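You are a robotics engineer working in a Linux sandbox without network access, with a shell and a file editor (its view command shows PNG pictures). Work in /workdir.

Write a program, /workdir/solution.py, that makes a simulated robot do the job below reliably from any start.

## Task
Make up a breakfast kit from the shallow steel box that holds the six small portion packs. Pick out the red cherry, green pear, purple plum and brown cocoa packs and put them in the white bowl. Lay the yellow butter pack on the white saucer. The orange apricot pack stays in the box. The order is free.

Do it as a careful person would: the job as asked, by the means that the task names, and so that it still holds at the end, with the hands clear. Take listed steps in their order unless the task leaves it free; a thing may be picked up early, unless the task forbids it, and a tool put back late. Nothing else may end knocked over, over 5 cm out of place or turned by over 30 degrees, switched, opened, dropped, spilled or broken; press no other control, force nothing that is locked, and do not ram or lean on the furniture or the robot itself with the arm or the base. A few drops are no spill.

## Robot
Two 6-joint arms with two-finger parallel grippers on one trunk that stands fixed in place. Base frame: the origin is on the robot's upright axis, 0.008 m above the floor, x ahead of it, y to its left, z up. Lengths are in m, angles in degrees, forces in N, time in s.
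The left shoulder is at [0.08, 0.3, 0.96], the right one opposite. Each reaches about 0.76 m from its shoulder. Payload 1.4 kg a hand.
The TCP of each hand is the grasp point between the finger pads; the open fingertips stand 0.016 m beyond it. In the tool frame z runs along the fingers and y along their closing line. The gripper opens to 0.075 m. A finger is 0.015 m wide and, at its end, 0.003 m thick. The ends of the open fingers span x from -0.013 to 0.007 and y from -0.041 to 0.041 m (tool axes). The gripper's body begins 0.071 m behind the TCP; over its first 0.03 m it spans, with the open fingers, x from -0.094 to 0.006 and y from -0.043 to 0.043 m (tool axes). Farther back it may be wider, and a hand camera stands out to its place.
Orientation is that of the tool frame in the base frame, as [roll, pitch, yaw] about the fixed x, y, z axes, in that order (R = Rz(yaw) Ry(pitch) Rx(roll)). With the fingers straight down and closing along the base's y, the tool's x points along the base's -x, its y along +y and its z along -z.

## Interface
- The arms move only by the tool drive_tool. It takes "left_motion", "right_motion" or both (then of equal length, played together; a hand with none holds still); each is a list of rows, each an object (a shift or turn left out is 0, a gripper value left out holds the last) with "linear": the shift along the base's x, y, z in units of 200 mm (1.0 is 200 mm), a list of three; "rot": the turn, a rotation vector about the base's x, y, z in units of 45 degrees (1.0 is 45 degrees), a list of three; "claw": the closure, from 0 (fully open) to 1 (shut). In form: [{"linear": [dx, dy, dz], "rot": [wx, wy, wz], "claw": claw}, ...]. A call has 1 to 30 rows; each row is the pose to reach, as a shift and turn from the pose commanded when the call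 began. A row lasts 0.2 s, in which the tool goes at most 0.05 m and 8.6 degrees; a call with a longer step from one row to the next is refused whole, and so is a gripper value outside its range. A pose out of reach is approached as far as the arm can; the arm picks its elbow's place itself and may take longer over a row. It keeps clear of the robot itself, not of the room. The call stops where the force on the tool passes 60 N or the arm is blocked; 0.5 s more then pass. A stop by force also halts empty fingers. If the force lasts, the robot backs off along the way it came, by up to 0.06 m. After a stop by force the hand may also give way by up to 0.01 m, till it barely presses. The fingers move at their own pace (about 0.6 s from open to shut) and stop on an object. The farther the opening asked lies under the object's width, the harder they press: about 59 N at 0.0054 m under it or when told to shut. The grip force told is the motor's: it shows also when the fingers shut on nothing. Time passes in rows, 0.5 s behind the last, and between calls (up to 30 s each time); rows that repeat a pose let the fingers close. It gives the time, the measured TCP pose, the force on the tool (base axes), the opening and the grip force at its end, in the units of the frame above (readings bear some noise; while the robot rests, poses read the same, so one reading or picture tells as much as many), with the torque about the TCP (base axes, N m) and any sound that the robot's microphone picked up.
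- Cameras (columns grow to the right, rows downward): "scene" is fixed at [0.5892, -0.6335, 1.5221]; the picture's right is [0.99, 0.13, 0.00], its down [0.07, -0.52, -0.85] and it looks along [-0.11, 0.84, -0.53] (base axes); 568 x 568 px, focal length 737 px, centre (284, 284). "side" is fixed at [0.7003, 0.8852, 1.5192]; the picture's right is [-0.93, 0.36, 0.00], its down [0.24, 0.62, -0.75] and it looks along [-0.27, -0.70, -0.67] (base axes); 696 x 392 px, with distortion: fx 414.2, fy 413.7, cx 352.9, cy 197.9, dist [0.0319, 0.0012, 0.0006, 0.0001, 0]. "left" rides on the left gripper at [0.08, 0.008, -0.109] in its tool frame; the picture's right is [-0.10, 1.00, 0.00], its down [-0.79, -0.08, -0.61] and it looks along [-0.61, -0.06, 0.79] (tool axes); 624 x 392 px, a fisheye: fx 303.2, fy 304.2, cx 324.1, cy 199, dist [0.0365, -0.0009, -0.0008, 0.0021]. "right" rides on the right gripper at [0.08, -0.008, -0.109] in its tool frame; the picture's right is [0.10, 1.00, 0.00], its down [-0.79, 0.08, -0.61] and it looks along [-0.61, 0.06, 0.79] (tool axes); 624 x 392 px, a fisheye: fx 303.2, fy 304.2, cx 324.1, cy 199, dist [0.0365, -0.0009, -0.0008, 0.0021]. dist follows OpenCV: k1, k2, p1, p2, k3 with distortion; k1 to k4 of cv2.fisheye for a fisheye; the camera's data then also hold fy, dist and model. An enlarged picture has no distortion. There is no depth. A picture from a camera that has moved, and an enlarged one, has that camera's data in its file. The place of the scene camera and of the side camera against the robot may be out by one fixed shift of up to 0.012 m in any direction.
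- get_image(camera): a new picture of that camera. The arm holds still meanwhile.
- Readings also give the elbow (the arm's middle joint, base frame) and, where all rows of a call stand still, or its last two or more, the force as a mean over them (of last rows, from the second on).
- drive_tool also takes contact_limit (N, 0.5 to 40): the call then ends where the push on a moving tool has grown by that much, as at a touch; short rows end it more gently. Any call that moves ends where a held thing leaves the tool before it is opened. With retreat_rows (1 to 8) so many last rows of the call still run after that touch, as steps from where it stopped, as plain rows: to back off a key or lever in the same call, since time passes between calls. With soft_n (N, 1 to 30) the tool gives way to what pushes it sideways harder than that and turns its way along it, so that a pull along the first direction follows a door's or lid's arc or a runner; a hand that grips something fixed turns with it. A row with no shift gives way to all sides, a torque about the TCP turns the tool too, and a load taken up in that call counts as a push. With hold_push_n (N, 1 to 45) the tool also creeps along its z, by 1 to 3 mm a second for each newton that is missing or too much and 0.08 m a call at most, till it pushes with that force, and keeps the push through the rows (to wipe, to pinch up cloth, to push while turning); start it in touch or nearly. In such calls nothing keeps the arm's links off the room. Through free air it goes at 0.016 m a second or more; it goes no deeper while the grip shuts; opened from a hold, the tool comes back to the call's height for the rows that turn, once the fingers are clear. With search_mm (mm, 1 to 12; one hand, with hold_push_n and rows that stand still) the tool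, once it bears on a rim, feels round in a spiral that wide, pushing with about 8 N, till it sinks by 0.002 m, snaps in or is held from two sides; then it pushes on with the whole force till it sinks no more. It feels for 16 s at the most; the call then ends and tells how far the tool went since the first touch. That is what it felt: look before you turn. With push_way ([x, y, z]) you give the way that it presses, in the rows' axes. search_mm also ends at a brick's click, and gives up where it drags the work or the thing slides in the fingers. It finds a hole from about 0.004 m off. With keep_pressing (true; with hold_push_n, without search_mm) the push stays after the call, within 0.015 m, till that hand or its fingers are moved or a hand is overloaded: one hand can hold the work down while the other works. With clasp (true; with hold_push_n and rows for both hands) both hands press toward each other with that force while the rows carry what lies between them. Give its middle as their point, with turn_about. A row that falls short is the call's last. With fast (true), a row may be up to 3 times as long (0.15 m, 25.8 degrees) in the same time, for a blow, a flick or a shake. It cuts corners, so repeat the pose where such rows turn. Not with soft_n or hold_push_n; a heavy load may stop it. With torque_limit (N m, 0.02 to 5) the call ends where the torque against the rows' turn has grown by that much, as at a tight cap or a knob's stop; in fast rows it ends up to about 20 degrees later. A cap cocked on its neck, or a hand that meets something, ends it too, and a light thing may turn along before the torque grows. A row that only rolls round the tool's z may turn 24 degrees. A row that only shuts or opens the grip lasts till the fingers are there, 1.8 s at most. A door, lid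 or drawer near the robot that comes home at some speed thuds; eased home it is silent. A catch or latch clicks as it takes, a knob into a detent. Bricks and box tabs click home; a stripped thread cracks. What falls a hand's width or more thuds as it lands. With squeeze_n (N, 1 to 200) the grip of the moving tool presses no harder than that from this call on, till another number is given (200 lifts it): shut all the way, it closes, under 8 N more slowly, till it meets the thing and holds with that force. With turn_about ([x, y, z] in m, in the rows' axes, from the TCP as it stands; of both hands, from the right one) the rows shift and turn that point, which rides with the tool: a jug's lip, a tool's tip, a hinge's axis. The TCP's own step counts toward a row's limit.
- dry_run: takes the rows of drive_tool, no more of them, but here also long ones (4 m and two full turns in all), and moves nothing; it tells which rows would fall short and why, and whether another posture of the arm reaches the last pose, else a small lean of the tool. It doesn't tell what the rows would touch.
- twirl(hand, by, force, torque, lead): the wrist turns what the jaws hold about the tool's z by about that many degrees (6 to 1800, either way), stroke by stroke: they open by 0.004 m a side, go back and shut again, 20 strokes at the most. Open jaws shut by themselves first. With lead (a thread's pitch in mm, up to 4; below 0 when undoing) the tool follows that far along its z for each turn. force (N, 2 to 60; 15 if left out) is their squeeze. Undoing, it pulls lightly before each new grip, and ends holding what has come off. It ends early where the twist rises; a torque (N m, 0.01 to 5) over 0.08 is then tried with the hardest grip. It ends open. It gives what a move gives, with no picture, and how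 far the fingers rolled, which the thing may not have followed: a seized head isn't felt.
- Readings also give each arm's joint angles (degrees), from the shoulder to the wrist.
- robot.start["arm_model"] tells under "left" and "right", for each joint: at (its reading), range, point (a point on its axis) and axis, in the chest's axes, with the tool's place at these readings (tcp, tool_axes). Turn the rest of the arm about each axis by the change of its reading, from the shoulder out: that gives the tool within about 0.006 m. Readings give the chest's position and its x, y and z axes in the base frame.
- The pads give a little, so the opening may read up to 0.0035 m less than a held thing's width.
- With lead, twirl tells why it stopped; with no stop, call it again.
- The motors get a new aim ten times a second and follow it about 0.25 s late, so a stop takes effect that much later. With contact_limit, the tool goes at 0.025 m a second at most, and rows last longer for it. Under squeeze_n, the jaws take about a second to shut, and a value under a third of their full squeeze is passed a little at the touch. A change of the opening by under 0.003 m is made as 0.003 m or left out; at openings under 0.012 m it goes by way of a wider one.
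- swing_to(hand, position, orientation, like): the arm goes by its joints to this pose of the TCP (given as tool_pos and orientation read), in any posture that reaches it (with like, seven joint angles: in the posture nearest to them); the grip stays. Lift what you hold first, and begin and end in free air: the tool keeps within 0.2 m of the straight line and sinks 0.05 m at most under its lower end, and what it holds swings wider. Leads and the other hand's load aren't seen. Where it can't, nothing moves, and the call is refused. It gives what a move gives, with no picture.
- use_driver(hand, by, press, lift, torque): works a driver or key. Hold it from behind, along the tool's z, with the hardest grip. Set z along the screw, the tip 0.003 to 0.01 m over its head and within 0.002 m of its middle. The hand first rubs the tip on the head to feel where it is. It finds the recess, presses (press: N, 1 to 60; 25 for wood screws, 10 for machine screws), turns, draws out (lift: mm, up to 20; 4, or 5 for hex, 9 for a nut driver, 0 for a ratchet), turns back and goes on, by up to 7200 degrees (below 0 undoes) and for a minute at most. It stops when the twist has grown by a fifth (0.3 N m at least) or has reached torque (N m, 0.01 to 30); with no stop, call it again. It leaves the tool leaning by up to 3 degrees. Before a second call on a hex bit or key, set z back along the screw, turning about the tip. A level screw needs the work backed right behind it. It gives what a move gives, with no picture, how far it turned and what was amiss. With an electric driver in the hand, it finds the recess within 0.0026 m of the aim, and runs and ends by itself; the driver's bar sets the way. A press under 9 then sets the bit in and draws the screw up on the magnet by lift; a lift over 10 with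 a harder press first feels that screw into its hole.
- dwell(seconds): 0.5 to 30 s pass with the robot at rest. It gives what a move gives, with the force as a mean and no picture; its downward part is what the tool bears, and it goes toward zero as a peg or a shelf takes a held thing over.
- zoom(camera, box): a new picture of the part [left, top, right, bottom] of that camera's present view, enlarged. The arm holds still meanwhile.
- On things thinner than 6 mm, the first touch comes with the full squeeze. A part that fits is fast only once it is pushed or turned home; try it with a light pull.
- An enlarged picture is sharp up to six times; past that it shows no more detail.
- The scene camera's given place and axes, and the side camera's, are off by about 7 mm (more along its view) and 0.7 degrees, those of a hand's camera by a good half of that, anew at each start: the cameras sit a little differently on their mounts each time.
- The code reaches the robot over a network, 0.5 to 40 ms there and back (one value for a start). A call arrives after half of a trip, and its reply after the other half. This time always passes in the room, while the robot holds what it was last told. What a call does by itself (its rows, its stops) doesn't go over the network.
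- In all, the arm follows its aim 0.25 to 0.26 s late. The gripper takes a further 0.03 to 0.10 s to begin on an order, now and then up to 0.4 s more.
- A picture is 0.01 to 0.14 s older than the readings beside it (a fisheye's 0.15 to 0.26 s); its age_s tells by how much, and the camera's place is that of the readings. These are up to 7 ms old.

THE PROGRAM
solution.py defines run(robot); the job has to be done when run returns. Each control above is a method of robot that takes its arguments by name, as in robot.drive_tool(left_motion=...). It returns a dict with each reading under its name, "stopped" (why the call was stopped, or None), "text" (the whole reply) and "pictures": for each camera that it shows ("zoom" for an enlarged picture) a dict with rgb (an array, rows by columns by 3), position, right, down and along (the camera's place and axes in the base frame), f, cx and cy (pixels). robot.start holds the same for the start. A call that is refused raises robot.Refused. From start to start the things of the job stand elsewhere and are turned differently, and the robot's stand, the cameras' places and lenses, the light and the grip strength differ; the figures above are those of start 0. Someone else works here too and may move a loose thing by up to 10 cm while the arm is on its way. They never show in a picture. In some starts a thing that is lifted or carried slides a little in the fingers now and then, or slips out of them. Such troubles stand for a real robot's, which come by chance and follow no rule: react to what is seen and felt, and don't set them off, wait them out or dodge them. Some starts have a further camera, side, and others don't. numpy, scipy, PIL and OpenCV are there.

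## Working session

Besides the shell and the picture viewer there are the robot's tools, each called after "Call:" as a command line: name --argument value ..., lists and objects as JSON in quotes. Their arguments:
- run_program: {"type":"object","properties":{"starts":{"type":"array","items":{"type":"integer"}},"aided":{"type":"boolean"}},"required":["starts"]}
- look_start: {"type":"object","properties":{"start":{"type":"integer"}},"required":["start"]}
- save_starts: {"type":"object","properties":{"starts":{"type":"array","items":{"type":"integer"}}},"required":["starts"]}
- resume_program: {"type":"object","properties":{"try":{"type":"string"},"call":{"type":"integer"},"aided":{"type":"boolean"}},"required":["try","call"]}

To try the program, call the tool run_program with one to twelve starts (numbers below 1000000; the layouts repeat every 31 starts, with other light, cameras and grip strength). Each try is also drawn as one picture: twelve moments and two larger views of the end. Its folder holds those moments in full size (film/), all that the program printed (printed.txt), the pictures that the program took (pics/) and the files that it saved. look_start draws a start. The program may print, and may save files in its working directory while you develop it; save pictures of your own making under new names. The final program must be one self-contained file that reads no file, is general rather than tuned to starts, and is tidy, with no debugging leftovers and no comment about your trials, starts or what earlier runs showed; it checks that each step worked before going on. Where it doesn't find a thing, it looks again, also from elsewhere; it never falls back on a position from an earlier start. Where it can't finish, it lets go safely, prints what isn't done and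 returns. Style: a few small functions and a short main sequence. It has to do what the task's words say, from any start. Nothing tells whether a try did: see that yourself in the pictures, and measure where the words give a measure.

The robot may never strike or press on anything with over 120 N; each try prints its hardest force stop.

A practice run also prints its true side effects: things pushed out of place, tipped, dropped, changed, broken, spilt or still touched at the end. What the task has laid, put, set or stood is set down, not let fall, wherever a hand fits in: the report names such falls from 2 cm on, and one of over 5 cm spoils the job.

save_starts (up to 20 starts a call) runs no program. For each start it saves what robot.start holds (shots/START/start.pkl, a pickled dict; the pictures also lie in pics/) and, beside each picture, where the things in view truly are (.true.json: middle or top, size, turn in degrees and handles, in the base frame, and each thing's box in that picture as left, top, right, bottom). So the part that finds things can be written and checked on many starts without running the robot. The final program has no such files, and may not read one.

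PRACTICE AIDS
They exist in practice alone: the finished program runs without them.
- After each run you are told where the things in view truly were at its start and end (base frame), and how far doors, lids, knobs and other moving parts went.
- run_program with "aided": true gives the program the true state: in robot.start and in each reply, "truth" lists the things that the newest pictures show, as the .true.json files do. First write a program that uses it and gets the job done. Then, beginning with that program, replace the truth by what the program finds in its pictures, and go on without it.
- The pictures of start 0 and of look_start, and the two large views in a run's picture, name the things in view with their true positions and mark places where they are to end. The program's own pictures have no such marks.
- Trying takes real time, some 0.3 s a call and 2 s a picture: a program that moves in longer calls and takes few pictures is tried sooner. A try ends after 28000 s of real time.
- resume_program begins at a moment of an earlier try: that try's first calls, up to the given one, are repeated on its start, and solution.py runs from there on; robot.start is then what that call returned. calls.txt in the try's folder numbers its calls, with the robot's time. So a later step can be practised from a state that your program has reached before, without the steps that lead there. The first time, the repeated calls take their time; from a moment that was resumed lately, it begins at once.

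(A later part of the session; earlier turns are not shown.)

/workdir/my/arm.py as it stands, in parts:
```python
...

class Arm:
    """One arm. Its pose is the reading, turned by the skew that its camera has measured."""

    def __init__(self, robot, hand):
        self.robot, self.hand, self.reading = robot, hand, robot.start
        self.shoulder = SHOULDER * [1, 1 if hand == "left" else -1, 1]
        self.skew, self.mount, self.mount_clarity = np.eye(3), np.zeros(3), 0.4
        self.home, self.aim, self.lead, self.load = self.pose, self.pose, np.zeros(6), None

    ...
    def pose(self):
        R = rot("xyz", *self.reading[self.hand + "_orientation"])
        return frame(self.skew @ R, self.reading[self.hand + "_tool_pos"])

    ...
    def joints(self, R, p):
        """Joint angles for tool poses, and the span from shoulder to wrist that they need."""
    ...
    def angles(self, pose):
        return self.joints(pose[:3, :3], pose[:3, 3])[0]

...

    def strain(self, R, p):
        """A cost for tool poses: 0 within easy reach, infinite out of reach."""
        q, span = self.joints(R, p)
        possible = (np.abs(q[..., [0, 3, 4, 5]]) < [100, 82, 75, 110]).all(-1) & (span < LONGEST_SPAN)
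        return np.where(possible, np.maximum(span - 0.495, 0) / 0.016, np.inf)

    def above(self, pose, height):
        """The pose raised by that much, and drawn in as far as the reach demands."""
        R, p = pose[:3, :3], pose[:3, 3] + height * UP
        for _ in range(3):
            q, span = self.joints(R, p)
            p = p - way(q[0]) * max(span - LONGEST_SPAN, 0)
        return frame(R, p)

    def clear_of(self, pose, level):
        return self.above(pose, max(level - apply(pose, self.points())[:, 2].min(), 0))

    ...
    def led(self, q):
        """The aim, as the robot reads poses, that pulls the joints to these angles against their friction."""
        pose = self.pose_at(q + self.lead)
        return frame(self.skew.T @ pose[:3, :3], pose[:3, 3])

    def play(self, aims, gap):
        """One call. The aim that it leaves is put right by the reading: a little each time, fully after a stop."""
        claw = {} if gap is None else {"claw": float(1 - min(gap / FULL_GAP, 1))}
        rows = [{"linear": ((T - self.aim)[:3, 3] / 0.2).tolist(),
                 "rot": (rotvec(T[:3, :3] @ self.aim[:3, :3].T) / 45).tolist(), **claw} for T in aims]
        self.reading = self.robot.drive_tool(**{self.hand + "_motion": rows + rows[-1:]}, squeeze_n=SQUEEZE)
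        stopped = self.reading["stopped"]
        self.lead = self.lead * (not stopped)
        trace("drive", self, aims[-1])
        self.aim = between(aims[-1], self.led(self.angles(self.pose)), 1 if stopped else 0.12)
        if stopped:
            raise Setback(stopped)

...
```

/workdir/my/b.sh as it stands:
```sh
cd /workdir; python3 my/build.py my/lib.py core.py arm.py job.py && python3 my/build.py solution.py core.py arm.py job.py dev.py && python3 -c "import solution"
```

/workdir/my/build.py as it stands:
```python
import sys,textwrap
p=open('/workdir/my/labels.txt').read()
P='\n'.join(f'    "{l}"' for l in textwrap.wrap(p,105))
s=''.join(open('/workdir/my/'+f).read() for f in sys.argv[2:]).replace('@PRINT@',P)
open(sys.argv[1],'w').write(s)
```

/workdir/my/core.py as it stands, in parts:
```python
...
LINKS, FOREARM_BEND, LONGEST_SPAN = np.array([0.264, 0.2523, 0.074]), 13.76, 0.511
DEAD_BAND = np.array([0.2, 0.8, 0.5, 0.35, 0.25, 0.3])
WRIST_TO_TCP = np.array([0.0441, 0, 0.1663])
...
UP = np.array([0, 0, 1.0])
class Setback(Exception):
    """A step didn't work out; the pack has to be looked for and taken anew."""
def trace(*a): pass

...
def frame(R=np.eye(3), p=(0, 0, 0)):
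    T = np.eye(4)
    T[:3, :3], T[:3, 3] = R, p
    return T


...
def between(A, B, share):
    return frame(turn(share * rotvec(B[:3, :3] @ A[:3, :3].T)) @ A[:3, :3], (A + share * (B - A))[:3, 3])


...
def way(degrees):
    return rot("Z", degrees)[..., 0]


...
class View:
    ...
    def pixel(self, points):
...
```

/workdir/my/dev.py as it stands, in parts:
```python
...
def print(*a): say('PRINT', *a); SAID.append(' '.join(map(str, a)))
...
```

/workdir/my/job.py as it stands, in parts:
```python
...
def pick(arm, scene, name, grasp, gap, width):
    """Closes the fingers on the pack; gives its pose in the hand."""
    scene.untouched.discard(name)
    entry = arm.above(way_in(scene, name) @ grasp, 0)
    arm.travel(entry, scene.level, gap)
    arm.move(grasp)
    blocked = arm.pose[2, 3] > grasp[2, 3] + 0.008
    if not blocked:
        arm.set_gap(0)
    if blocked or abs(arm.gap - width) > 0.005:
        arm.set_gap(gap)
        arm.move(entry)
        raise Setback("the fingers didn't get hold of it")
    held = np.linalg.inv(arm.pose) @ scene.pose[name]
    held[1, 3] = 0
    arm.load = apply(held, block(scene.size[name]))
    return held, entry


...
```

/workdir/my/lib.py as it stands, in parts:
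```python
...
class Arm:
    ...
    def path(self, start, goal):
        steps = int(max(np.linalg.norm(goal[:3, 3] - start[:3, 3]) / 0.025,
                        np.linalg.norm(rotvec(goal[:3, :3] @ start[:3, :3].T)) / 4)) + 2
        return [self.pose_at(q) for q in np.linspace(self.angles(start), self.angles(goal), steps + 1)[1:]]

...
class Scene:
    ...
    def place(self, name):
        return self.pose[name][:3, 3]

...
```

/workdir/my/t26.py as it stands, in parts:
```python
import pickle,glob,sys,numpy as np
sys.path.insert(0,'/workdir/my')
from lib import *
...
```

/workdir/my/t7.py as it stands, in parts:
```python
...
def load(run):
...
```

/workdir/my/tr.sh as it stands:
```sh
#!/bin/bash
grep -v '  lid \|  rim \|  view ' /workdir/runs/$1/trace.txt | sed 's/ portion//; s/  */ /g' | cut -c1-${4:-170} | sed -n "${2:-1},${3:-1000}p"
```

```bash
cd /workdir && python3 - <<'E'
s=open('my/arm.py').read()
old=s[s.index('    def strain(self, R, p):'):s.index('    def clear_of(self, pose, level):')]
new='''    def strain(self, R, p):
        """A cost for tool poses: 0 within easy reach, infinite out of reach."""
        q, span = self.joints(R, p)
        possible = (np.abs(q[..., [0, 3, 4, 5]]) < [100, 82, 75, 110]).all(-1) & (overreach(q, span) == 0)
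        return np.where(possible, np.maximum(span - 0.495, 0) / 0.016, np.inf)

    def above(self, pose, height):
        """The pose raised by that much, and drawn in as far as the reach demands."""
        R, p = pose[:3, :3], pose[:3, 3] + height * UP
        for _ in range(8):
            q, span = self.joints(R, p)
            p = p - way(q[0]) * overreach(q, span)
        return frame(R, p)

'''
s=s.replace(old,new)
s=s.replace('''class Arm:''','''def overreach(q, span):
    """About how far a pose lies too far out for the elbow or for the wrist, which bends less when it is rolled."""
    bend = q[..., 3] - np.interp(np.abs(q[..., 5]), [30, 60], [85, 77])
    return np.maximum(span - LONGEST_SPAN, 0.002 * bend).clip(0)


class Arm:''')
s=s.replace('''        self.aim = between(aims[-1], self.led(self.angles(self.pose)), 1 if stopped else 0.12)
''','''        fell_short = stopped or "out of reach" in self.reading["text"]
        self.aim = between(aims[-1], self.led(self.angles(self.pose)), 1 if fell_short else TRUST_IN_READING)
''')
open('my/arm.py','w').write(s)
s=open('my/core.py').read()
s=s.replace("(A + share * (B - A))[:3, 3])","A[:3, 3] + share * (B - A)[:3, 3])")
s=s.replace("DEAD_BAND = np.array([0.2, 0.8, 0.5, 0.35, 0.25, 0.3])","DEAD_BAND, TRUST_IN_READING = np.array([0.2, 0.8, 0.5, 0.35, 0.25, 0.3]), np.array([0.3, 0.3, 0.15])")
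open('my/core.py','w').write(s)
s=open('my/job.py').read()
s=s.replace("grasp[2, 3] + 0.008","grasp[2, 3] + 0.01")
open('my/job.py','w').write(s)
E
sh my/b.sh; my/tr.sh 014_start41 1 1000 150 | grep -v follow | grep -A22 "left the" | grep -v "dish\|release" | head -70 | cut -c1-140
```

```text
#18 to [0.53 0.334 0.906] tilt 25.9 err [ 0.8 -0.4 -6.3] Fz -1.3 gap 0.0002 stopped in row 4 (left hand): the held thing left the tool; the 
#19 to [0.531 0.333 0.9 ] tilt 25.1 err [-0. 0. 0.] Fz -0.6 gap 0.0002 
#20 to [0.531 0.333 0.9 ] tilt 25.1 err [-0. -0.1 0. ] Fz -0.2 gap 0.0084 
#21 to [0.531 0.333 0.93 ] tilt 25.1 err [ 0.4 0.4 -0.5] Fz -2.6 gap 0.0084 
PRINT cherry: stopped in row 4 (left hand): the held thing left the tool; the commanded pose is now the measured one
#22 to [0.532 0.334 0.955] tilt 25.2 err [ 0.7 -0.2 1.7] Fz -1.2 gap 0.0084 
#23 to [0.559 0.487 1.013] tilt 30.9 err [0.5 1.7 0.7] Fz 0.9 gap 0.0084 
#25 to [0.519 0.333 0.958] tilt 16.5 err [-0.1 -0.5 -2.4] Fz 2.2 gap 0.0742 
 #26 packs skew [ 1.8 1.3 -0. ] pea [6 1 1] che [3 1 2] apr [8 4 2] but [4 3 1] box [6 3 1]
 grasp cherry 0.974 hit=0 side=2 sw=0 lean=0 tilt=25 back=0 bias=0 room=7 span=0.417
#27 to [0.534 0.333 0.925] tilt 25 err [-1.2 1. -0.9] Fz 1.7 gap 0.0462 
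 #28 packs skew [ 1.9 1.9 -0. ] che [2 1 4] coc [6 4 2] but [4 4 2] pea [5 2 4] box [5 3 3]
#29 to [0.533 0.333 0.899] tilt 25 err [-1.2 -1.5 -3.8] Fz 1.3 gap 0.0462 
#30 to [0.533 0.333 0.877] tilt 25 err [-0.8 0.7 -1.1] Fz 1.8 gap 0.0462 
#31 to [0.533 0.333 0.877] tilt 25 err [-0.6 1.6 -1.1] Fz 3.1 gap 0.0338 
 TRUE cherry [0.539, 0.333, 0.887] -175 0 was [0.538, 0.333, 0.864]
#32 to [0.533 0.333 0.899] tilt 25 err [-0.1 -0.3 0.5] Fz -2.1 gap 0.034 
 TRUE cherry [0.54, 0.332, 0.937] -175 0 was [0.539, 0.333, 0.887]
#33 to [0.533 0.333 0.952] tilt 25.1 err [ 1.4 -1.4 -2. ] Fz -2.3 gap 0.034 
 TRUE cherry [0.601, 0.521, 0.938] -161 7 was [0.54, 0.332, 0.937]
#34 to [0.595 0.519 0.953] tilt 32.5 err [-0.7 3. -0.4] Fz -2.4 gap 0.034 
 TRUE cherry [0.601, 0.518, 0.897] -161 6 was [0.601, 0.521, 0.938]
#36 to [0.598 0.519 0.916] tilt 32.5 err [-2.7 -1.8 -3.4] Fz 0.7 gap 0.034 
--
#120 to [0.602 0.345 0.936] tilt 30.8 err [-1.7 0.3 -6.5] Fz 0.1 gap 0.0004 stopped in row 5 (left hand): the held thing left the tool; the 
#121 to [0.6 0.346 0.93 ] tilt 30 err [0.1 0.1 0.1] Fz -1 gap 0.0004 
#122 to [0.6 0.346 0.93 ] tilt 30 err [0.1 0.1 0.4] Fz -1.5 gap 0.0088 
#123 to [0.6 0.346 0.96 ] tilt 30 err [ 0.8 0.8 -0.3] Fz -2.2 gap 0.0088 
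PRINT butter: stopped in row 5 (left hand): the held thing left the tool; the commanded pose is now the measured one
#124 to [0.566 0.052 0.978] tilt 30.9 err [ 2.8 -0.5 -0.9] Fz -0.9 gap 0.0088 
#126 to [0.581 0.344 0.959] tilt 21.5 err [-2.5 1. -0.5] Fz -2.6 gap 0.075 
 #127 packs skew [ 1.8 2. -0. ] box [5 1 4]
 #127 packs skew [ 1.8 2. -0. ] but [3 2 2] box [5 1 4]
 grasp butter 1.93 hit=2.34 side=2 sw=0 lean=0 tilt=32.5 back=0 bias=0 room=7 span=0.436
#128 to [0.591 0.342 0.959] tilt 32.5 err [-1.3 -0.5 -0.3] Fz 2.7 gap 0.048 
#129 to [0.591 0.342 0.945] tilt 32.5 err [ 0.6 0.6 -1.6] Fz -0.4 gap 0.048 
 #130 packs skew [ 1.8 2. -0. ] but [3 2 2] box [5 1 4]
#131 to [0.591 0.342 0.898] tilt 32.5 err [-0.9 1.1 -2. ] Fz 1.9 gap 0.048 
#132 to [0.591 0.342 0.876] tilt 32.5 err [ 0.1 -0.5 1.2] Fz 2.6 gap 0.048 
#133 to [0.591 0.342 0.876] tilt 32.5 err [ 0.8 -0.4 1.1] Fz 2 gap 0.034 
 TRUE butter [0.596, 0.343, 0.882] -172 0 was [0.598, 0.343, 0.864]
#134 to [0.591 0.342 0.898] tilt 32.5 err [-0.5 1.6 -1.1] Fz -2.2 gap 0.034 
 TRUE butter [0.596, 0.343, 0.912] -172 0 was [0.596, 0.343, 0.882]
#135 to [0.59 0.344 0.928] tilt 32.4 err [-0.7 0.1 -1.1] Fz -1.3 gap 0.034 
 TRUE butter [0.617, 0.028, 0.912] 152 6 was [0.596, 0.343, 0.912]
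#136 to [0.61 0.029 0.928] tilt 37.5 err [-1.6 -1.5 -1. ] Fz -1.4 gap 0.034 
 TRUE butter [0.619, 0.028, 0.887] 152 5 was [0.617, 0.028, 0.912]
```

```bash
cd /workdir && cat > my/inject.py <<'E'

# ---- practice only: lets each pack go once in mid-carry, to test the recovery
_play, _carry, CUR = Arm.play, carry, {}
def carry(arm, scene, name):
    if CUR.get('scene') is not scene: CUR.clear(); CUR.update(scene=scene, done=set(), rng=np.random.default_rng(int(abs(arm.home[0, 3] * 1e4 + scene.place('box')[1] * 1e3)) + SEED))
    CUR['name'] = name; _carry(arm, scene, name)
def play(self, aims, gap):
    if self.load is not None and np.linalg.norm((aims[-1] - aims[0])[:2, 3]) > 0.06 and CUR['name'] not in CUR['done']:
        CUR['done'].add(CUR['name'])
        d = np.array([np.linalg.norm((aims[-1] - a)[:2, 3]) for a in aims]); want = CUR['rng'].uniform(0.04, min(d[0], 0.13 if CUR['rng'].random() < 0.6 else 0.25))
        k = max(int((d > want).sum()), 1); f = np.clip((d[k - 1] - want) / (d[k - 1] - d[k] + 1e-9), 0, 1)
        _play(self, aims[:k] + [between(aims[k - 1], aims[k], f)], None)
        _play(self, [self.aim] * 3, self.gap + 0.012)
        raise Setback('INJ')
    _play(self, aims, gap)
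Arm.play = play
SEED = 0
E
cat > my/bi.sh <<'E'
cd /workdir; python3 my/build.py my/lib.py core.py arm.py job.py && python3 my/build.py solution.py core.py arm.py job.py dev.py inject.py && python3 -c "import solution"
E
sh my/bi.sh
```

```text
(no output)
```

Call:
run_program --starts '[48,49,51,52]' --aided true

```text
start 48: the program ran to its end; ended at 755 s after 397 calls; force stops 0; side effects: cocoa portion was dropped, not set down; cocoa portion was let fall 7 cm into its place; picture: runs/015_start48/film.png
truly, at the start (base frame, m): cherry portion middle [0.592, 0.314, 0.88], turned 179.0 degrees; cereal bowl middle [0.566, 0.479, 0.898], turned -62.0 degrees; pear portion middle [0.591, 0.234, 0.88], turned 179.0 degrees; plum portion middle [0.589, 0.154, 0.88], turned 179.0 degrees; cocoa portion middle [0.666, 0.233, 0.88], turned 179.0 degrees; butter portion middle [0.668, 0.323, 0.88], turned 179.0 degrees; saucer middle [0.56, -0.004, 0.878], turned 1.0 degrees; probe thermometer switch middle [0.539, -0.43, 0.877], turned to -0.0 degrees (shut 0.0, open 44.0); probe thermometer middle [0.567, -0.323, 0.879], turned -91.0 degrees; fruit pan middle [0.631, 0.233, 0.883], turned -91.0 degrees; apricot portion middle [0.664, 0.143, 0.88], turned 179.0 degrees; salad counter top drawer middle [0.676, -0.328, 0.686], slid to 0.0 (shut 0.0, open 0.46); ice maker switch middle [0.717, -0.188, 0.949], turned to -0.0 degrees (shut 0.0, open 44.0); blending pot middle [0.642, -0.597, 0.924], turned 179.0 degrees; plate warmer door middle [0.502, 0.239, 0.506], turned to 0.0 degrees (shut 0.0, open 100.0); egg middle [0.6, 0.662, 0.891], turned -177.0 degrees
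truly, at the end (base frame, m): cherry portion middle [0.569, 0.511, 0.919], turned -42.0 degrees; cereal bowl middle [0.578, 0.494, 0.898], turned -50.0 degrees; pear portion middle [0.623, 0.321, 0.88], turned 16.0 degrees; plum portion middle [0.578, 0.505, 0.89], turned -140.0 degrees; cocoa portion middle [0.583, 0.475, 0.899], turned -132.0 degrees; butter portion middle [0.547, 0.001, 0.885], turned 147.0 degrees; saucer middle [0.562, -0.005, 0.878], turned 1.0 degrees; probe thermometer switch middle [0.539, -0.43, 0.877], turned to -0.0 degrees (shut 0.0, open 44.0); probe thermometer middle [0.567, -0.323, 0.879], turned -91.0 degrees; fruit pan middle [0.669, 0.229, 0.883], turned -76.0 degrees; salad counter top drawer middle [0.676, -0.328, 0.686], slid to 0.0 (shut 0.0, open 0.46); ice maker switch middle [0.717, -0.188, 0.949], turned to -0.0 degrees (shut 0.0, open 44.0); apricot portion middle [0.717, 0.149, 0.88], turned -168.0 degrees; blending pot middle [0.642, -0.597, 0.924], turned 179.0 degrees; egg middle [0.6, 0.662, 0.891], turned -177.0 degrees
truly, parts that move: probe thermometer switch turns from 0 (shut) to 44 (open) degrees: -0 at the start, -0 to -0 on the way, -0 at the end; salad counter top drawer slides from 0 (shut) to 460 (open) mm: 0 at the start, 0 to 0 on the way, 0 at the end; ice maker switch turns from 0 (shut) to 44 (open) degrees: -0 at the start, -0 to -0 on the way, -0 at the end; plate warmer door turns from 0 (shut) to 100 (open) degrees: 0 at the start, 0 to 0 on the way, 0 at the end; plate warmer dial turns from 0 (shut) to 180 (open) degrees: 0 at the start, 0 to 0 on the way, 0 at the end
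cherry: the bowl is out of reach; cherry: INJ; cherry: the fingers didn't get hold of it; cherry: it doesn't lie still; pear: INJ; pear: the fingers didn't get hold of it; plum: INJ; cocoa: INJ; cocoa: the fingers didn't get hold of it; butter: the fingers can't get at it; butter: INJ 19 ["not done: the apricot pack isn't known to be in the box"]

start 49: the program ran to its end; ended at 654 s after 380 calls; force stops 0; side effects: pear portion was dropped, not set down; pear portion was let fall 8 cm into its place; plum portion was let fall 5 cm into its place; picture: runs/015_start49/film.png
truly, at the start (base frame, m): cherry portion middle [0.572, 0.274, 0.868], turned -178.0 degrees; cereal bowl middle [0.66, 0.432, 0.886], turned -75.0 degrees; pear portion middle [0.574, 0.194, 0.868], turned -178.0 degrees; plum portion middle [0.577, 0.114, 0.868], turned -178.0 degrees; cocoa portion middle [0.649, 0.197, 0.868], turned -178.0 degrees; butter portion middle [0.647, 0.287, 0.868], turned -178.0 degrees; saucer middle [0.595, -0.048, 0.867], turned 164.0 degrees; probe thermometer middle [0.58, -0.363, 0.868], turned -88.0 degrees; probe thermometer switch middle [0.557, -0.472, 0.866], turned to -0.0 degrees (shut 0.0, open 44.0); fruit pan middle [0.614, 0.196, 0.872], turned -88.0 degrees; apricot portion middle [0.652, 0.107, 0.868], turned -178.0 degrees; salad counter top drawer middle [0.638, -0.364, 0.674], slid to 0.0504 (shut 0.0, open 0.46); ice maker switch middle [0.723, -0.221, 0.937], turned to -0.0 degrees (shut 0.0, open 44.0); side plate middle [0.627, -0.265, 0.625], turned -79.0 degrees; egg middle [0.562, 0.622, 0.88], turned -174.0 degrees; side plate middle [0.631, -0.463, 0.625], turned -84.0 degrees
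truly, at the end (base frame, m): cherry portion middle [0.663, 0.461, 0.878], turned -171.0 degrees; cereal bowl middle [0.665, 0.446, 0.886], turned -73.0 degrees; pear portion middle [0.73, 0.373, 0.864], turned -9.0 degrees; plum portion middle [0.67, 0.369, 0.874], turned 175.0 degrees; cocoa portion middle [0.654, 0.428, 0.893], turned -168.0 degrees; butter portion middle [0.594, -0.055, 0.874], turned 144.0 degrees; saucer middle [0.595, -0.053, 0.867], turned 165.0 degrees; probe thermometer middle [0.58, -0.363, 0.868], turned -88.0 degrees; probe thermometer switch middle [0.557, -0.472, 0.866], turned to -0.0 degrees (shut 0.0, open 44.0); fruit pan middle [0.63, 0.211, 0.872], turned -90.0 degrees; salad counter top drawer middle [0.638, -0.364, 0.674], slid to 0.0504 (shut 0.0, open 0.46); ice maker switch middle [0.723, -0.221, 0.937], turned to -0.0 degrees (shut 0.0, open 44.0); apricot portion middle [0.663, 0.119, 0.868], turned 180.0 degrees; side plate middle [0.627, -0.265, 0.625], turned -79.0 degrees; egg middle [0.562, 0.622, 0.88], turned -174.0 degrees; side plate middle [0.631, -0.463, 0.625], turned -84.0 degrees
truly, parts that move: probe thermometer switch turns from 0 (shut) to 44 (open) degrees: -0 at the start, -0 to -0 on the way, -0 at the end; salad counter top drawer slides from 0 (shut) to 460 (open) mm: 50.4 at the start, 50.4 to 50.4 on the way, 50.4 at the end; ice maker switch turns from 0 (shut) to 44 (open) degrees: -0 at the start, -0 to -0 on the way, -0 at the end; egg boiler switch turns from 0 (shut) to 44 (open) degrees: -0 at the start, -0 to -0 on the way, -0 at the end; plate warmer door turns from 0 (shut) to 100 (open) degrees: 0 at the start, 0 to 0 on the way, 0 at the end; plate warmer dial turns from 0 (shut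) to 180 (open) degrees: 0 at the start, 0 to 0 on the way, 0 at the end
cherry: INJ; pear: INJ; pear: it isn't to be seen; plum: INJ; plum: the fingers can't get at it; cocoa: INJ; cocoa: the fingers can't get at it; butter: INJ; plum: the fingers didn't get hold of it 21 ["not done: the pear pack isn't known to be in the bowl; the plum pack isn't known to be in the bowl"]

start 51: the program ran to its end; ended at 788 s after 482 calls; force stops 0; side effects: butter portion tipped; pear portion was dropped, not set down; plum portion was dropped, not set down; cocoa portion was dropped, not set down; pear portion was let fall 9 cm into its place; plum portion was let fall 6 cm into its place; picture: runs/015_start51/film.png
truly, at the start (base frame, m): cherry portion middle [0.593, 0.227, 0.881], turned 175.0 degrees; cereal bowl middle [0.679, 0.384, 0.899], turned 171.0 degrees; pear portion middle [0.586, 0.148, 0.881], turned 175.0 degrees; plum portion middle [0.578, 0.068, 0.881], turned 175.0 degrees; cocoa portion middle [0.66, 0.141, 0.881], turned 175.0 degrees; butter portion middle [0.668, 0.23, 0.881], turned 175.0 degrees; saucer middle [0.611, -0.093, 0.879], turned 67.0 degrees; probe thermometer middle [0.523, -0.406, 0.881], turned -95.0 degrees; probe thermometer switch middle [0.487, -0.511, 0.878], turned to -0.0 degrees (shut 0.0, open 44.0); fruit pan middle [0.625, 0.144, 0.885], turned -95.0 degrees; salad counter top drawer middle [0.558, -0.412, 0.687], slid to 0.0729 (shut 0.0, open 0.46); ice maker switch middle [0.682, -0.283, 0.95], turned to -0.0 degrees (shut 0.0, open 44.0); side plate middle [0.56, -0.313, 0.638], turned -86.0 degrees; side plate middle [0.539, -0.51, 0.638], turned -91.0 degrees; apricot portion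 middle [0.652, 0.051, 0.881], turned 175.0 degrees; egg middle [0.625, 0.574, 0.893], turned 179.0 degrees
truly, at the end (base frame, m): 
truly, parts that move: probe thermometer switch turns from 0 (shut) to 44 (open) degrees: -0 at the start, -0 to -0 on the way, -0 at the end; salad counter top drawer slides from 0 (shut) to 460 (open) mm: 72.9 at the start, 72.9 to 72.9 on the way, 72.9 at the end; ice maker switch turns from 0 (shut) to 44 (open) degrees: -0 at the start, -0 to -0 on the way, -0 at the end; egg boiler switch turns from 0 (shut) to 44 (open) degrees: -0 at the start, -0 to -0 on the way, -0 at the end; plate warmer door turns from 0 (shut) to 100 (open) degrees: 0 at the start, 0 to 0 on the way, 0 at the end; plate warmer dial turns from 0 (shut) to 180 (open) degrees: 0 at the start, 0 to 0 on the way, 0 at the end
cherry: INJ; cherry: stopped in row 7 (left hand): the held thing left th; pear: INJ; pear: it isn't to be seen; plum: stopped in row 6 (left hand): the held thing left the ; plum: INJ; plum: the fingers didn't get hold of it; cocoa: INJ; cocoa: the fingers didn't get hold of it; cocoa: the fingers can't get at it; butter: INJ; butter: the fingers didn't get hold of it; butter: the fingers can't g 27 ["not done: the plum pack isn't known to be in the bowl; the cocoa pack isn't known to be in the bowl; the butter pack isn't known to be in the saucer"]

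start 52: the program ran to its end; ended at 734 s after 398 calls; force stops 0; side effects: butter portion tipped; fruit pan was pushed out of place; apricot portion was pushed out of place; cherry portion was dropped, not set down; pear portion was dropped, not set down; cherry portion was let fall 5 cm into its place; picture: runs/015_start52/film.png
truly, at the start (base frame, m): cherry portion middle [0.577, 0.282, 0.869], turned 179.0 degrees; cereal bowl middle [0.579, 0.442, 0.887], turned -72.0 degrees; pear portion middle [0.575, 0.202, 0.869], turned 179.0 degrees; plum portion middle [0.573, 0.122, 0.869], turned 179.0 degrees; cocoa portion middle [0.65, 0.2, 0.869], turned 179.0 degrees; butter portion middle [0.652, 0.29, 0.869], turned 179.0 degrees; saucer middle [0.55, -0.032, 0.867], turned -169.0 degrees; probe thermometer middle [0.548, -0.355, 0.869], turned -91.0 degrees; probe thermometer switch middle [0.519, -0.462, 0.866], turned to -0.0 degrees (shut 0.0, open 44.0); fruit pan middle [0.615, 0.201, 0.873], turned -91.0 degrees; apricot portion middle [0.647, 0.11, 0.869], turned 179.0 degrees; ice maker switch middle [0.699, -0.221, 0.938], turned to -0.0 degrees (shut 0.0, open 44.0); salad counter top drawer middle [0.657, -0.36, 0.675], slid to 0.0 (shut 0.0, open 0.46); egg middle [0.586, 0.63, 0.881], turned -177.0 degrees; blending pot middle [0.621, -0.629, 0.913], turned 179.0 degrees; egg middle [0.647, 0.618, 0.882], turned 178.0 degrees
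truly, at the end (base frame, m): 
truly, parts that move: probe thermometer switch turns from 0 (shut) to 44 (open) degrees: -0 at the start, -0 to -0 on the way, -0 at the end; ice maker switch turns from 0 (shut) to 44 (open) degrees: -0 at the start, -0 to -0 on the way, -0 at the end; salad counter top drawer slides from 0 (shut) to 460 (open) mm: 0 at the start, 0 to 0 on the way, 0 at the end; plate warmer door turns from 0 (shut) to 100 (open) degrees: 0 at the start, 0 to 0 on the way, 0 at the end; plate warmer dial turns from 0 (shut) to 180 (open) degrees: 0 at the start, 0 to 0 on the way, 0 at the end; ice maker lid turns from 0 (shut) to 100 (open) degrees: -0 at the start, -0 to -0 on the way, -0 at the end
cherry: INJ; pear: INJ; pear: the fingers didn't get hold of it; pear: it isn't to be seen; plum: INJ; plum: the fingers didn't get hold of it; plum: the fingers can't get at it; cocoa: INJ; butter: INJ; plum: stopped in row 3 (left hand): the held thing left the  20 ["not done: the pear pack isn't known to be in the bowl; the plum pack isn't known to be in the bowl; the apricot pack isn't known to be in the box"]
```

```bash
cd /workdir && my/tr.sh 015_start48 1 1000 170 | grep -v follow | awk '/PRINT/{c++} c<1' | cut -c1-170; grep -n "rim" runs/015_start48/trace.txt | head -8
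```

```text
 box 0.728 [0.645 0.25 0.904] ['butter', 'cherry', 'apricot', 'cocoa', 'pear', 'plum']
survey scale 0.966 saucer=0.0641 bowl=0.0619 box [14 17 6] but [15 17 5] che [16 18 5] apr [14 16 5] coc [15 17 5] pea [15 18 5] plu [15 17 5] sau [12 14 5] bow [414 252 
#6 to [0.398 0.297 0.975] tilt 0.5 err [-1. -0.3 1.1] Fz -2.1 gap 0.0749 
#7 to [0.563 0.257 1.021] tilt 30.2 err [ 0.7 -1.6 -1.8] Fz -3.2 gap 0.0749 
 mount 0.997 [-5.199 1.009 4.919]
 #8 packs skew [3.5 2.6 0. ] pea [ 4 -1 4] coc [3 0 5] che [ 4 -1 4] but [4 0 4] plu [5 0 5] apr [5 0 5] box [4 0 5]
#9 to [0.618 0.562 1.115] tilt 60.9 err [2.9 2.1 2.9] Fz -3.3 gap 0.0749 
 #10 dish bow [510 141 3] [ 95.903 -111.503 0. ] 0.931 -0.0148 74.2
#11 to [0.562 0.313 0.976] tilt 22.2 err [-3.8 -2.2 -0. ] Fz 1 gap 0.0749 
 #12 packs skew [ 3.2 3.2 -0. ] but [5 2 3] che [4 1 4] pea [5 1 4] apr [6 3 5] box [4 2 5]
 grasp cherry 1.49 hit=0 side=2 sw=0 lean=0 tilt=42.5 back=0 bias=0 room=7 span=0.387
#13 to [0.584 0.315 0.973] tilt 42.5 err [-1.1 1.5 -1.6] Fz 2.1 gap 0.0471 
#14 to [0.584 0.315 0.973] tilt 42.5 err [-0. -1.1 -0.9] Fz -0.6 gap 0.0471 
 #15 packs skew [ 3. 3.4 -0. ] che [3 1 9] coc [1 1 9] but [3 0 8] pea [2 1 8] box [ 1 1 10]
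#16 to [0.583 0.315 0.919] tilt 42.5 err [-0.1 1.2 -2.9] Fz 1.2 gap 0.0471 
#17 to [0.583 0.315 0.897] tilt 42.5 err [ 1. -1. -0.1] Fz 3.2 gap 0.0471 
#18 to [0.583 0.315 0.897] tilt 42.6 err [ 0.8 -1. -0.4] Fz 1.9 gap 0.0323 
 TRUE cherry [0.59, 0.312, 0.899] 179 1 was [0.593, 0.312, 0.88]
#19 to [0.583 0.315 0.919] tilt 42.5 err [-1.3 0.6 -1.8] Fz -2.4 gap 0.0323 
#20 to [0.583 0.315 0.919] tilt 42.4 err [-0.9 0.4 -1.8] Fz -2.8 gap 0.0323 
#21 to [0.583 0.315 0.919] tilt 42.5 err [ 0.9 -1.3 0.3] Fz -2.1 gap 0.0323 
 TRUE cherry [0.59, 0.313, 0.88] 179 0 was [0.592, 0.312, 0.901]
#22 to [0.583 0.315 0.9 ] tilt 42.5 err [-1.3 1.2 -3.2] Fz 1 gap 0.0323 
#23 to [0.582 0.316 0.9 ] tilt 42.4 err [-0.9 0.7 -2.7] Fz 1.5 gap 0.0414 
#24 to [0.582 0.316 0.927] tilt 42.3 err [0.5 0.9 1.4] Fz -1.7 gap 0.0414 
8:   rim [0.569 0.004 0.904] [63.448 -0.028 -0.083] 1 -0.613 [194.491 196.615 178.961]
9:   rim [0.65  0.726 0.904] [62.394 -1.505  0.397] 0.517 -0.0808 [153.517 113.189  89.402]
10:   rim [0.999 0.765 0.904] [63.42   2.935 -0.793] 0.467 0.149 [179.792 189.617 188.512]
26:   rim [1.106 0.625 0.93 ] [57.611 -0.077  0.208] 0.317 -0.0148 [143.521 154.859 170.066]
66:   rim [0.567 0.002 0.908] [63.226 -0.082 -0.043] 1 -0.625 [214.525 213.029 193.029]
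67:   rim [0.59  0.521 0.908] [71.137 -0.064 -0.06 ] 1 0.831 [224.5   212.255 185.375]
101:   rim [0.574 0.49  0.929] [73.122  1.198  1.785] 0.783 0.259 [156.785 157.424 149.82 ]
138:   rim [0.578 0.492 0.924] [73.942  0.416  1.151] 0.958 0.397 [141.162 141.762 134.031]
```

```bash
cd /workdir && cat > my/t30.py <<'E'
import re,glob,numpy as np
num=lambda l:[float(x) for x in re.findall(r'-?\d+\.?\d*(?:e-?\d+)?',l)]
H=[]
for f in sorted(glob.glob('runs/01*/trace.txt')):
    L=open(f).read().split('\n'); k=[i for i,l in enumerate(L) if l.startswith('survey')][0]
    o=[]
    for l in L[:k]:
        if l.strip().startswith('rim'):
            v=num(l); o.append('(%.2f %.2f r%.0f e%.1f g%.2f w%.2f b%.0f)'%(v[0],v[1],v[3],np.hypot(v[4],v[5]),v[6],v[7],min(v[8:11])))
    print(f.split('/')[1][1:],*o)
    for i,l in enumerate(L[k:],k):
        if ' dish ' in l and 'no dish' not in l:
            v=num(L[i-1]); d=num(l); H.append(('bow' in l,np.hypot(d[1],d[2]),v[6],v[7],np.hypot(v[4],v[5]),d[-1],d[-3]))
H=np.array(H,float); np.set_printoptions(precision=2,suppress=True,linewidth=200)
for b in (1,0):
  for st in (0,1):
    h=H[(H[:,0]==b)&((H[:,5]>62)==st)]; ok=h[:,1]<30
    print('bowl' if b else 'saucer','flat' if st else 'steep',len(h),'good',np.percentile(h[ok,2],[0,2,10,50]),'warm',np.percentile(h[ok,3],[0,5,50,95,100]),'ecc',np.percentile(h[ok,4],[50,95,100]),'err',np.percentile(h[:,1],[50,95]),'BAD',h[~ok][:6,1:].round(2).tolist())
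E
python3 my/t30.py | cut -c1-330 | grep -v "^10_"; grep -c "no dish" runs/01[2-5]*/trace.txt | grep -v ":0"
```

```text
11_start1 (0.67 0.45 r72 e0.6 g0.99 w0.87 b190) (0.56 -0.09 r64 e0.5 g0.81 w-0.54 b225)
11_start12 (0.60 0.77 r72 e0.5 g1.00 w1.03 b136) (0.58 0.29 r61 e0.5 g1.00 w-0.68 b125)
11_start26 (0.81 0.53 r72 e0.5 g1.00 w0.74 b133) (0.66 0.09 r65 e1.0 g0.87 w-0.41 b132)
11_start30 (0.71 -0.04 r72 e0.2 g1.00 w1.11 b142) (0.48 -0.44 r67 e1.6 g0.72 w-0.45 b123)
11_start7 (0.60 0.42 r72 e0.8 g1.00 w0.84 b144) (0.71 -0.01 r64 e1.8 g0.83 w-0.40 b171)
12_start2 (0.61 -0.01 r62 e0.1 g1.00 w-0.51 b176) (0.56 0.44 r72 e0.0 g1.00 w1.07 b156)
12_start23 (0.57 0.43 r72 e0.2 g1.00 w0.83 b145) (0.57 0.01 r70 e0.5 g0.87 w-0.38 b168)
12_start24 (0.73 0.68 r72 e0.3 g1.00 w0.93 b139) (0.67 0.17 r69 e0.3 g1.00 w-0.76 b141)
12_start27 (0.67 0.42 r72 e0.3 g1.00 w0.93 b171) (0.58 -0.01 r64 e0.5 g1.00 w-0.52 b167)
12_start9 (0.59 0.34 r72 e0.5 g1.00 w0.87 b130) (0.60 -0.09 r65 e0.4 g0.85 w-0.31 b160)
13_start3 (0.58 0.56 r73 e0.4 g1.00 w1.24 b133) (0.60 0.13 r61 e0.5 g1.00 w-0.52 b148)
13_start4 (0.57 0.47 r72 e0.5 g1.00 w0.92 b181) (0.58 0.03 r70 e0.8 g0.99 w-0.37 b181)
13_start5 (0.55 0.54 r72 e0.3 g1.00 w1.21 b140) (0.59 0.03 r65 e0.2 g1.00 w-0.70 b157)
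13_start9 (0.59 0.34 r72 e0.5 g1.00 w0.87 b130) (0.60 -0.09 r65 e0.4 g0.85 w-0.31 b160)
14_start37 (0.56 0.47 r72 e0.1 g1.00 w0.86 b140) (0.50 0.07 r61 e0.2 g1.00 w-0.41 b168)
14_start39 (0.61 -0.01 r64 e0.4 g1.00 w-0.62 b155) (0.55 0.42 r72 e0.2 g1.00 w0.86 b126)
14_start41 (0.61 0.49 r72 e0.2 g1.00 w0.91 b161) (0.61 0.04 r61 e0.2 g1.00 w-0.43 b156)
14_start42 (0.58 0.54 r74 e0.9 g0.84 w0.61 b157) (0.68 0.00 r67 e0.2 g0.89 w-0.62 b161)
14_start44 (0.60 0.62 r72 e0.1 g1.00 w0.93 b142) (0.71 0.17 r68 e0.2 g1.00 w-0.60 b149)
14_start45 (0.66 -0.03 r67 e0.2 g0.90 w-0.68 b132) (0.54 0.46 r71 e0.2 g0.82 w0.95 b154)
14_start46 (0.53 0.50 r73 e0.9 g0.84 w0.59 b171) (0.65 0.03 r60 e0.3 g1.00 w-0.59 b165)
14_start47 (0.63 0.47 r72 e0.3 g1.00 w0.94 b163) (0.67 0.04 r67 e1.5 g0.90 w-0.34 b154)
15_start48 (0.57 0.00 r63 e0.1 g1.00 w-0.61 b179) (0.65 0.73 r62 e1.6 g0.52 w-0.08 b89) (1.00 0.77 r63 e3.0 g0.47 w0.15 b180)
15_start49 (0.59 -0.04 r69 e0.2 g0.99 w-0.42 b166) (0.66 0.41 r73 e0.1 g1.00 w1.38 b121)
15_start51 (0.67 0.37 r73 e0.4 g1.00 w1.05 b133) (0.59 -0.07 r64 e0.7 g1.00 w-0.53 b148)
15_start52 (0.55 -0.04 r64 e0.1 g1.00 w-0.66 b181) (0.60 0.46 r70 e0.9 g0.78 w0.95 b165)
bowl steep 367 good [0.49 0.58 0.75 0.87] warm [-0.04  0.03  0.1   0.47  0.6 ] ecc [0.99 2.81 5.03] err [ 6.32 24.01] BAD [[33.38, 0.52, 0.19, 1.69, 0.19, 0.0], [55.97, 0.34, 0.1, 0.9, 0.1, 0.0], [34.06, 0.58, 0.2, 2.9, 0.2, 0.0], [31.26, 0.42, 0.14, 0.3, 0.14, 0.0], [32.25, 0.46, 0.17, 2.87, 0.17, 0.0], [44.0, 0.56, 0.1, 1.74, 
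bowl flat 48 good [0.38 0.39 0.42 0.75] warm [0.   0.03 0.07 0.2  0.4 ] ecc [1.6  3.83 4.48] err [12.27 34.56] BAD [[39.12, 0.32, 0.07, 2.29, 79.5, 1.0], [38.01, 0.45, 0.12, 4.44, 74.9, 0.94], [529.13, 0.32, -0.01, 0.22, 74.2, 0.93]]
saucer steep 91 good [0.6  0.75 0.82 0.88] warm [-0.5  -0.39 -0.22 -0.07 -0.06] ecc [1.14 2.17 2.58] err [ 8.6  23.22] BAD []
saucer flat 15 good [0.85 0.85 0.86 0.9 ] warm [-0.39 -0.35 -0.13 -0.1  -0.08] ecc [1.65 3.39 3.52] err [ 8.49 31.23] BAD [[69.12, 0.38, -0.05, 2.52, 65.1, 0.9]]
runs/015_start48/trace.txt:2
runs/015_start51/trace.txt:2
```

```bash
cd /workdir && cat > my/ev.py <<'E'
import re,sys
L=open(f'/workdir/runs/{sys.argv[1]}/trace.txt').read().split('\n'); a,b=(int(x) for x in sys.argv[2:4]) if len(sys.argv)>2 else (0,9999)
n=0; true={}; out=[]; dirty={}; held=False
def flush():
    if dirty: out.append('   T '+' | '.join(f'{k} {v}' for k,v in dirty.items())); dirty.clear()
for l in L:
    l=re.sub(' +',' ',l.strip()); m=re.match(r'#(\d+)',l)
    if m: n=int(m[1])
    if not a<=n<=b: continue
    if l.startswith('TRUE'):
        m=re.match(r'TRUE (.*?) \[(.*?)\] (\S+) (\S+) was',l); dirty[m[1].replace(' portion','').replace('cereal ','').replace('fruit pan','box')]=' '.join(str(round(float(x)*1000)) for x in m[2].split(','))+f' y{m[3]} t{m[4]}'
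    elif ' packs ' in l: last=l
    elif l.startswith('body'): body=l; bn=n
    elif l.startswith('grasp'):
        flush(); nm=l.split()[1]; e=re.search(nm[:3]+r' (\[.*?\])',last); eb=re.search(r'box (\[.*?\])',last)
        out.append(f'{n} G {nm} e{e[1] if e else "?"} box{eb[1]} '+('BODY ' if 'bn' in dir() and bn==n else '')+' '.join(l.split()[2:-1]).replace('=',''))
    elif l.startswith('PRINT'): flush(); out.append(f'{n} '+l[6:48])
    elif l.startswith(('seen','hidden')): flush(); out.append(f'{n} '+l)
    elif m and ' to ' in l and abs(float(re.search(r'Fz (\S+)',l)[1]))>12: out.append(f'{n} FORCE '+re.search(r'Fz (\S+)',l)[1])
flush(); print('\n'.join(out))
E
python3 my/ev.py 015_start48 25 400
```

```text
34 G cherry e[4 1 2] box[4 2 4] 0.899 hit0.307 side2 sw0 lean0 tilt20 back0 bias0 room7
   T cherry 565 387 890 y-169 t90
46 cherry: INJ
50 G cherry e[4 3 5] box[5 2 4] 1.97 hit0 side0 sw0 lean10 tilt17.5 back0 bias0 room7
55 G cherry e[5 4 5] box[ 6 4 -1] 1.97 hit0 side0 sw0 lean10 tilt17.5 back0 bias0 room7
   T cherry 568 388 891 y-168 t82
60 cherry: the fingers didn't get hold of it
65 G cherry e[5 5 4] box[ 6 4 -1] 1.97 hit0 side0 sw0 lean10 tilt17.5 back0 bias0 room7
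70 G cherry e[ 15 6 -10] box[8 5 4] BODY 1.98 hit0.0209 side1 sw0 lean-10 tilt17.5 back0 bias0 room7
75 G cherry e[4 6 4] box[7 8 6] 2.19 hit0.732 side2 sw0 lean-10 tilt17.5 back0 bias0 room7
80 cherry: it doesn't lie still
84 G pear e[4 0 4] box[3 1 6] 0.887 hit0.527 side2 sw0 lean0 tilt20 back0 bias0 room7
   T pear 624 323 880 y35 t180 | butter 673 323 880 y178 t0
97 pear: INJ
101 G pear e[-2 11 4] box[6 3 4] BODY 1.8 hit0 side3 sw0 lean0 tilt32.5 back0.24 bias0 room7
107 G pear e[ 1 10 4] box[7 2 5] BODY 1.89 hit0.000635 side3 sw0 lean0 tilt35 back0.24 bias0 room7
   T pear 620 328 880 y36 t180
113 pear: the fingers didn't get hold of it
118 G pear e[-2 9 5] box[5 1 6] BODY 2.61 hit0.0209 side2 sw0 lean10 tilt22.5 back-0.2 bias0 room7
124 G pear e[0 8 4] box[6 1 5] BODY 2.61 hit0.0209 side2 sw0 lean10 tilt22.5 back-0.2 bias0 room7
   T pear 625 327 880 y36 t180
129 pear: the fingers didn't get hold of it
134 G pear e[0 8 4] box[7 1 5] BODY 2.32 hit0 side3 sw0 lean0 tilt30 back0.24 bias0 room3
140 G pear e[ 1 10 4] box[8 4 5] BODY 2.24 hit0 side3 sw0 lean0 tilt27.5 back0.24 bias0 room3
   T pear 631 327 881 y38 t176 | butter 679 323 880 y179 t2
145 pear: the fingers didn't get hold of it
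150 G plum e[ 2 -1 6] box[ 3 -2 5] 0.766 hit0 side2 sw0 lean0 tilt22.5 back0 bias0 room7
   T plum 560 475 890 y163 t0
163 plum: INJ
167 G plum e[5 8 9] box[ 5 -8 5] 0.833 hit0 side2 sw0 lean0 tilt25 back0 bias0 room7
   T plum 567 496 891 y-161 t1
184 seen plum
188 G cocoa e[ 5 -4 7] box[ 7 -5 8] 1.19 hit0 side2 sw0 lean0 tilt35 back0 bias0 room7
   T cocoa 590 233 880 y174 t180
201 cocoa: INJ
205 G cocoa e[-4 9 19] box[ 8 -6 11] BODY 0.646 hit0 side1 sw0 lean0 tilt17.5 back0 bias0 room7
211 G cocoa e[-7 2 19] box[ 8 -6 11] BODY 0.646 hit0 side1 sw0 lean0 tilt17.5 back0 bias0 room7
   T cocoa 592 234 907 y178 t179
216 cocoa: the fingers didn't get hold of it
   T cocoa 574 458 899 y-154 t90
227 G cocoa e[ 5 11 3] box[5 4 3] BODY 1.69 hit0 side1 sw0 lean0 tilt22.5 back0 bias2 room3
231 G cocoa e[ 3 10 3] box[5 4 3] BODY 1.72 hit0.249 side1 sw0 lean0 tilt22.5 back0 bias2 room3
   T plum 572 489 890 y-161 t0 | cocoa 572 461 899 y-154 t90
235 cocoa: the fingers didn't get hold of it
240 G cocoa e[2 8 3] box[5 4 3] BODY 5.75 hit5.13 side2 sw-20 lean-10 tilt20 back0 bias-2 room3
244 G cocoa e[2 9 3] box[5 4 3] BODY 5.37 hit3.85 side2 sw-20 lean-10 tilt20 back0 bias-2 room3
   T bowl 569 476 898 y-61 t0 | cocoa 569 456 899 y-142 t89
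250 cocoa: the fingers didn't get hold of it
256 butter: the fingers can't get at it
260 G butter e[8 7 4] box[5 4 3] 1.66 hit0.112 side2 sw0 lean0 tilt37.5 back0 bias-2 room7
   T butter 658 196 880 y170 t0
272 butter: INJ
276 G butter e[ 6 -1 6] box[ 7 -2 9] 1.56 hit1.33 side2 sw0 lean0 tilt35 back0 bias0 room7
   T butter 547 0 885 y147 t2
294 seen butter
300 G cherry e[6 6 5] box[6 2 8] 2.87 hit2.99 side2 sw0 lean-10 tilt17.5 back0 bias0 room7
305 G cherry e[13 10 -6] box[6 2 8] BODY 1.98 hit0.0209 side1 sw0 lean-10 tilt17.5 back0 bias0 room7
   T cherry 572 396 890 y-145 t90 | pear 641 333 880 y34 t180 | box 638 240 883 y-94 t0 | apricot 666 147 880 y176 t0
310 cherry: the fingers didn't get hold of it
315 G cherry e[5 5 3] box[-1 -3 8] 3.4 hit4.18 side2 sw0 lean-10 tilt10 back0 bias0 room7
321 G cherry e[10 7 3] box[-1 -3 8] BODY 2.42 hit0 side0 sw0 lean-10 tilt35 back0 bias0 room7
   T bowl 571 482 898 y-61 t0 | plum 573 494 890 y-150 t0 | cocoa 571 462 899 y-142 t90 | cherry 583 395 890 y162 t90
327 cherry: the fingers didn't get hold of it
332 G cherry e[16 9 -6] box[-2 -3 8] BODY 2.28 hit0.0209 side1 sw0 lean-10 tilt25 back0 bias0 room7
337 G cherry e[19 12 -6] box[-2 -3 8] BODY 2.48 hit0.0209 side1 sw0 lean-10 tilt25 back0 bias0 room7
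   T bowl 578 494 898 y-50 t0 | plum 578 505 890 y-139 t0 | cocoa 582 475 899 y-132 t90 | cherry 595 395 890 y178 t90
343 cherry: the fingers didn't get hold of it
348 G cherry e[6 6 4] box[-2 -3 8] 2.89 hit4.8 side1 sw0 lean0 tilt25 back0 bias0 room3
353 G cherry e[6 6 6] box[-2 -3 8] 2.66 hit1.43 side2 sw0 lean-10 tilt27.5 back0 bias0 room7
   T cherry 568 512 920 y-36 t92
369 seen cherry
373 G pear e[-1 12 8] box[-2 -3 8] BODY 2.34 hit0 side3 sw-20 lean0 tilt30 back0 bias0 room7
379 G pear e[-1 14 8] box[-2 -3 8] BODY 2.35 hit0 side3 sw-20 lean0 tilt30 back0 bias0 room7
   T pear 623 321 880 y16 t180 | box 670 230 883 y-77 t0 | apricot 719 148 880 y-170 t0
394 hidden pear
397 not done: the apricot pack isn't known to 
```

```bash
cd /workdir && cat my/t7.py my/t22.py; cat > my/t31.py <<'E'
import sys; sys.path.insert(0,'/workdir/my')
from t7 import *
tiles=[]
for a in sys.argv[1:]:
    run,ns=a.split(':'); L={e['n']:(e,v) for e,v in load(run)}
    for x in ns.split(','):
        n,name=x.split('/'); e,v=L[int(n)]; t=e['truth'][name+' portion']
        c=v.pixel(np.array(t['centre'])+[0.005,0.002,0.005]); r=v.lens['f']*0.05/np.linalg.norm(v.eye-t['centre'])
        im=cv2.warpAffine(v.rgb,np.array([[150/r,0,150-c[0]*150/r],[0,150/r,150-c[1]*150/r]]),(300,300)).astype('u1')
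        tiles.append(cv2.putText(im,f"{n} {name} t{t['tilt']}",(4,14),0,0.5,(255,255,0),1))
while len(tiles)%4: tiles.append(0*tiles[0])
cv2.imwrite('/workdir/my/a.png',np.vstack([np.hstack(tiles[i:i+4]) for i in range(0,len(tiles),4)])[...,::-1])
E
python3 my/t31.py 015_start48:50/cherry,70/cherry,101/pear,107/pear,205/cocoa,227/cocoa,332/cherry,348/cherry
```

```text
import sys;sys.path.insert(0,'my')
import lib,pickle,time,glob;from lib import *
np.set_printoptions(precision=3,suppress=True,linewidth=200)
def load(run):
    L=pickle.load(open(f'{run}/log.pkl','rb'))
    import json
    files=sorted(f for f in glob.glob(f'{run}/pics/*.png') if not f.split('/')[-1].startswith('000'))
    pos={f:np.array(json.load(open(f[:-3]+'json'))['position']) for f in files}
    for e in L:
        f=[f for f in files if np.abs(pos[f]-e['lens']['position']).max()<1e-6 and json.load(open(f[:-3]+'json'))['f']==e['lens']['f']][0];files.remove(f)
        v=View(dict(e['lens'],rgb=cv2.imread(f)[...,::-1]));v.pose=e['pose'];e['view']=v;e['file']=f
        if e['scene']: s=Scene();s.__dict__=e['scene'];e['scene']=s
    return L
if __name__=='__main__':
  for e in load('runs/007_start0')[:6]:
    v=e['view'];t=time.time();G=list(lid_guesses(v,e['scene'].place('box')-[0,0,0.0115],0.15,1));t1=time.time()
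    print(e['file'],len(G),list(find_lids(v,G,1)),round(t1-t,1),round(time.time()-t1,1))
import sys;sys.path.insert(0,'my')
from t7 import *;from mont import mont
L={e['n']:e for e in load('runs/'+sys.argv[1])}
mont([cv2.resize(L[int(n)]['view'].lens['rgb'].copy(),(480,int(480*L[int(n)]['view'].rgb.shape[0]/L[int(n)]['view'].rgb.shape[1])),interpolation=cv2.INTER_AREA) for n in sys.argv[2:]],'my/a.png',4)Traceback (most recent call last):
  File "/workdir/my/t31.py", line 5, in <module>
    run,ns=a.split(':'); L={e['n']:(e,v) for e,v in load(run)}
                                                    ~~~~^^^^^
  File "/workdir/my/t7.py", line 5, in load
    L=pickle.load(open(f'{run}/log.pkl','rb'))
                  ~~~~^^^^^^^^^^^^^^^^^^^^^^^
FileNotFoundError: [Errno 2] No such file or directory: '015_start48/log.pkl'
```

```bash
cd /workdir && sed -i "s/L={e\['n'\]:(e,v) for e,v in load(run)}/L={e['n']:(e,e['view']) for e in load('runs\/'+run)}/" my/t31.py && python3 my/t31.py 015_start48:50/cherry,70/cherry,101/pear,107/pear,205/cocoa,227/cocoa,332/cherry,348/cherry; python3 - <<'E'
import pickle
L=pickle.load(open('/workdir/runs/015_start48/log.pkl','rb'))
e=[e for e in L if e['n']==101][0]; print(e['truth']['pear portion']); print(e['truth']['cherry portion']); print(e['truth']['fruit pan'])
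E
```

```text
{'name': 'pear portion', 'centre': [0.624, 0.323, 0.88], 'size': [0.043, 0.033, 0.015], 'yaw': 35.0, 'tilt': 180, 'foot_top_z': [0.872, 0.887]}
{'name': 'cherry portion', 'centre': [0.566, 0.387, 0.89], 'size': [0.043, 0.033, 0.015], 'yaw': -119.0, 'tilt': 90, 'foot_top_z': [0.868, 0.911]}
{'name': 'fruit pan', 'centre': [0.631, 0.234, 0.883], 'size': [0.265, 0.162, 0.03], 'yaw': -91.0, 'tilt': 0, 'foot_top_z': [0.868, 0.898]}
```

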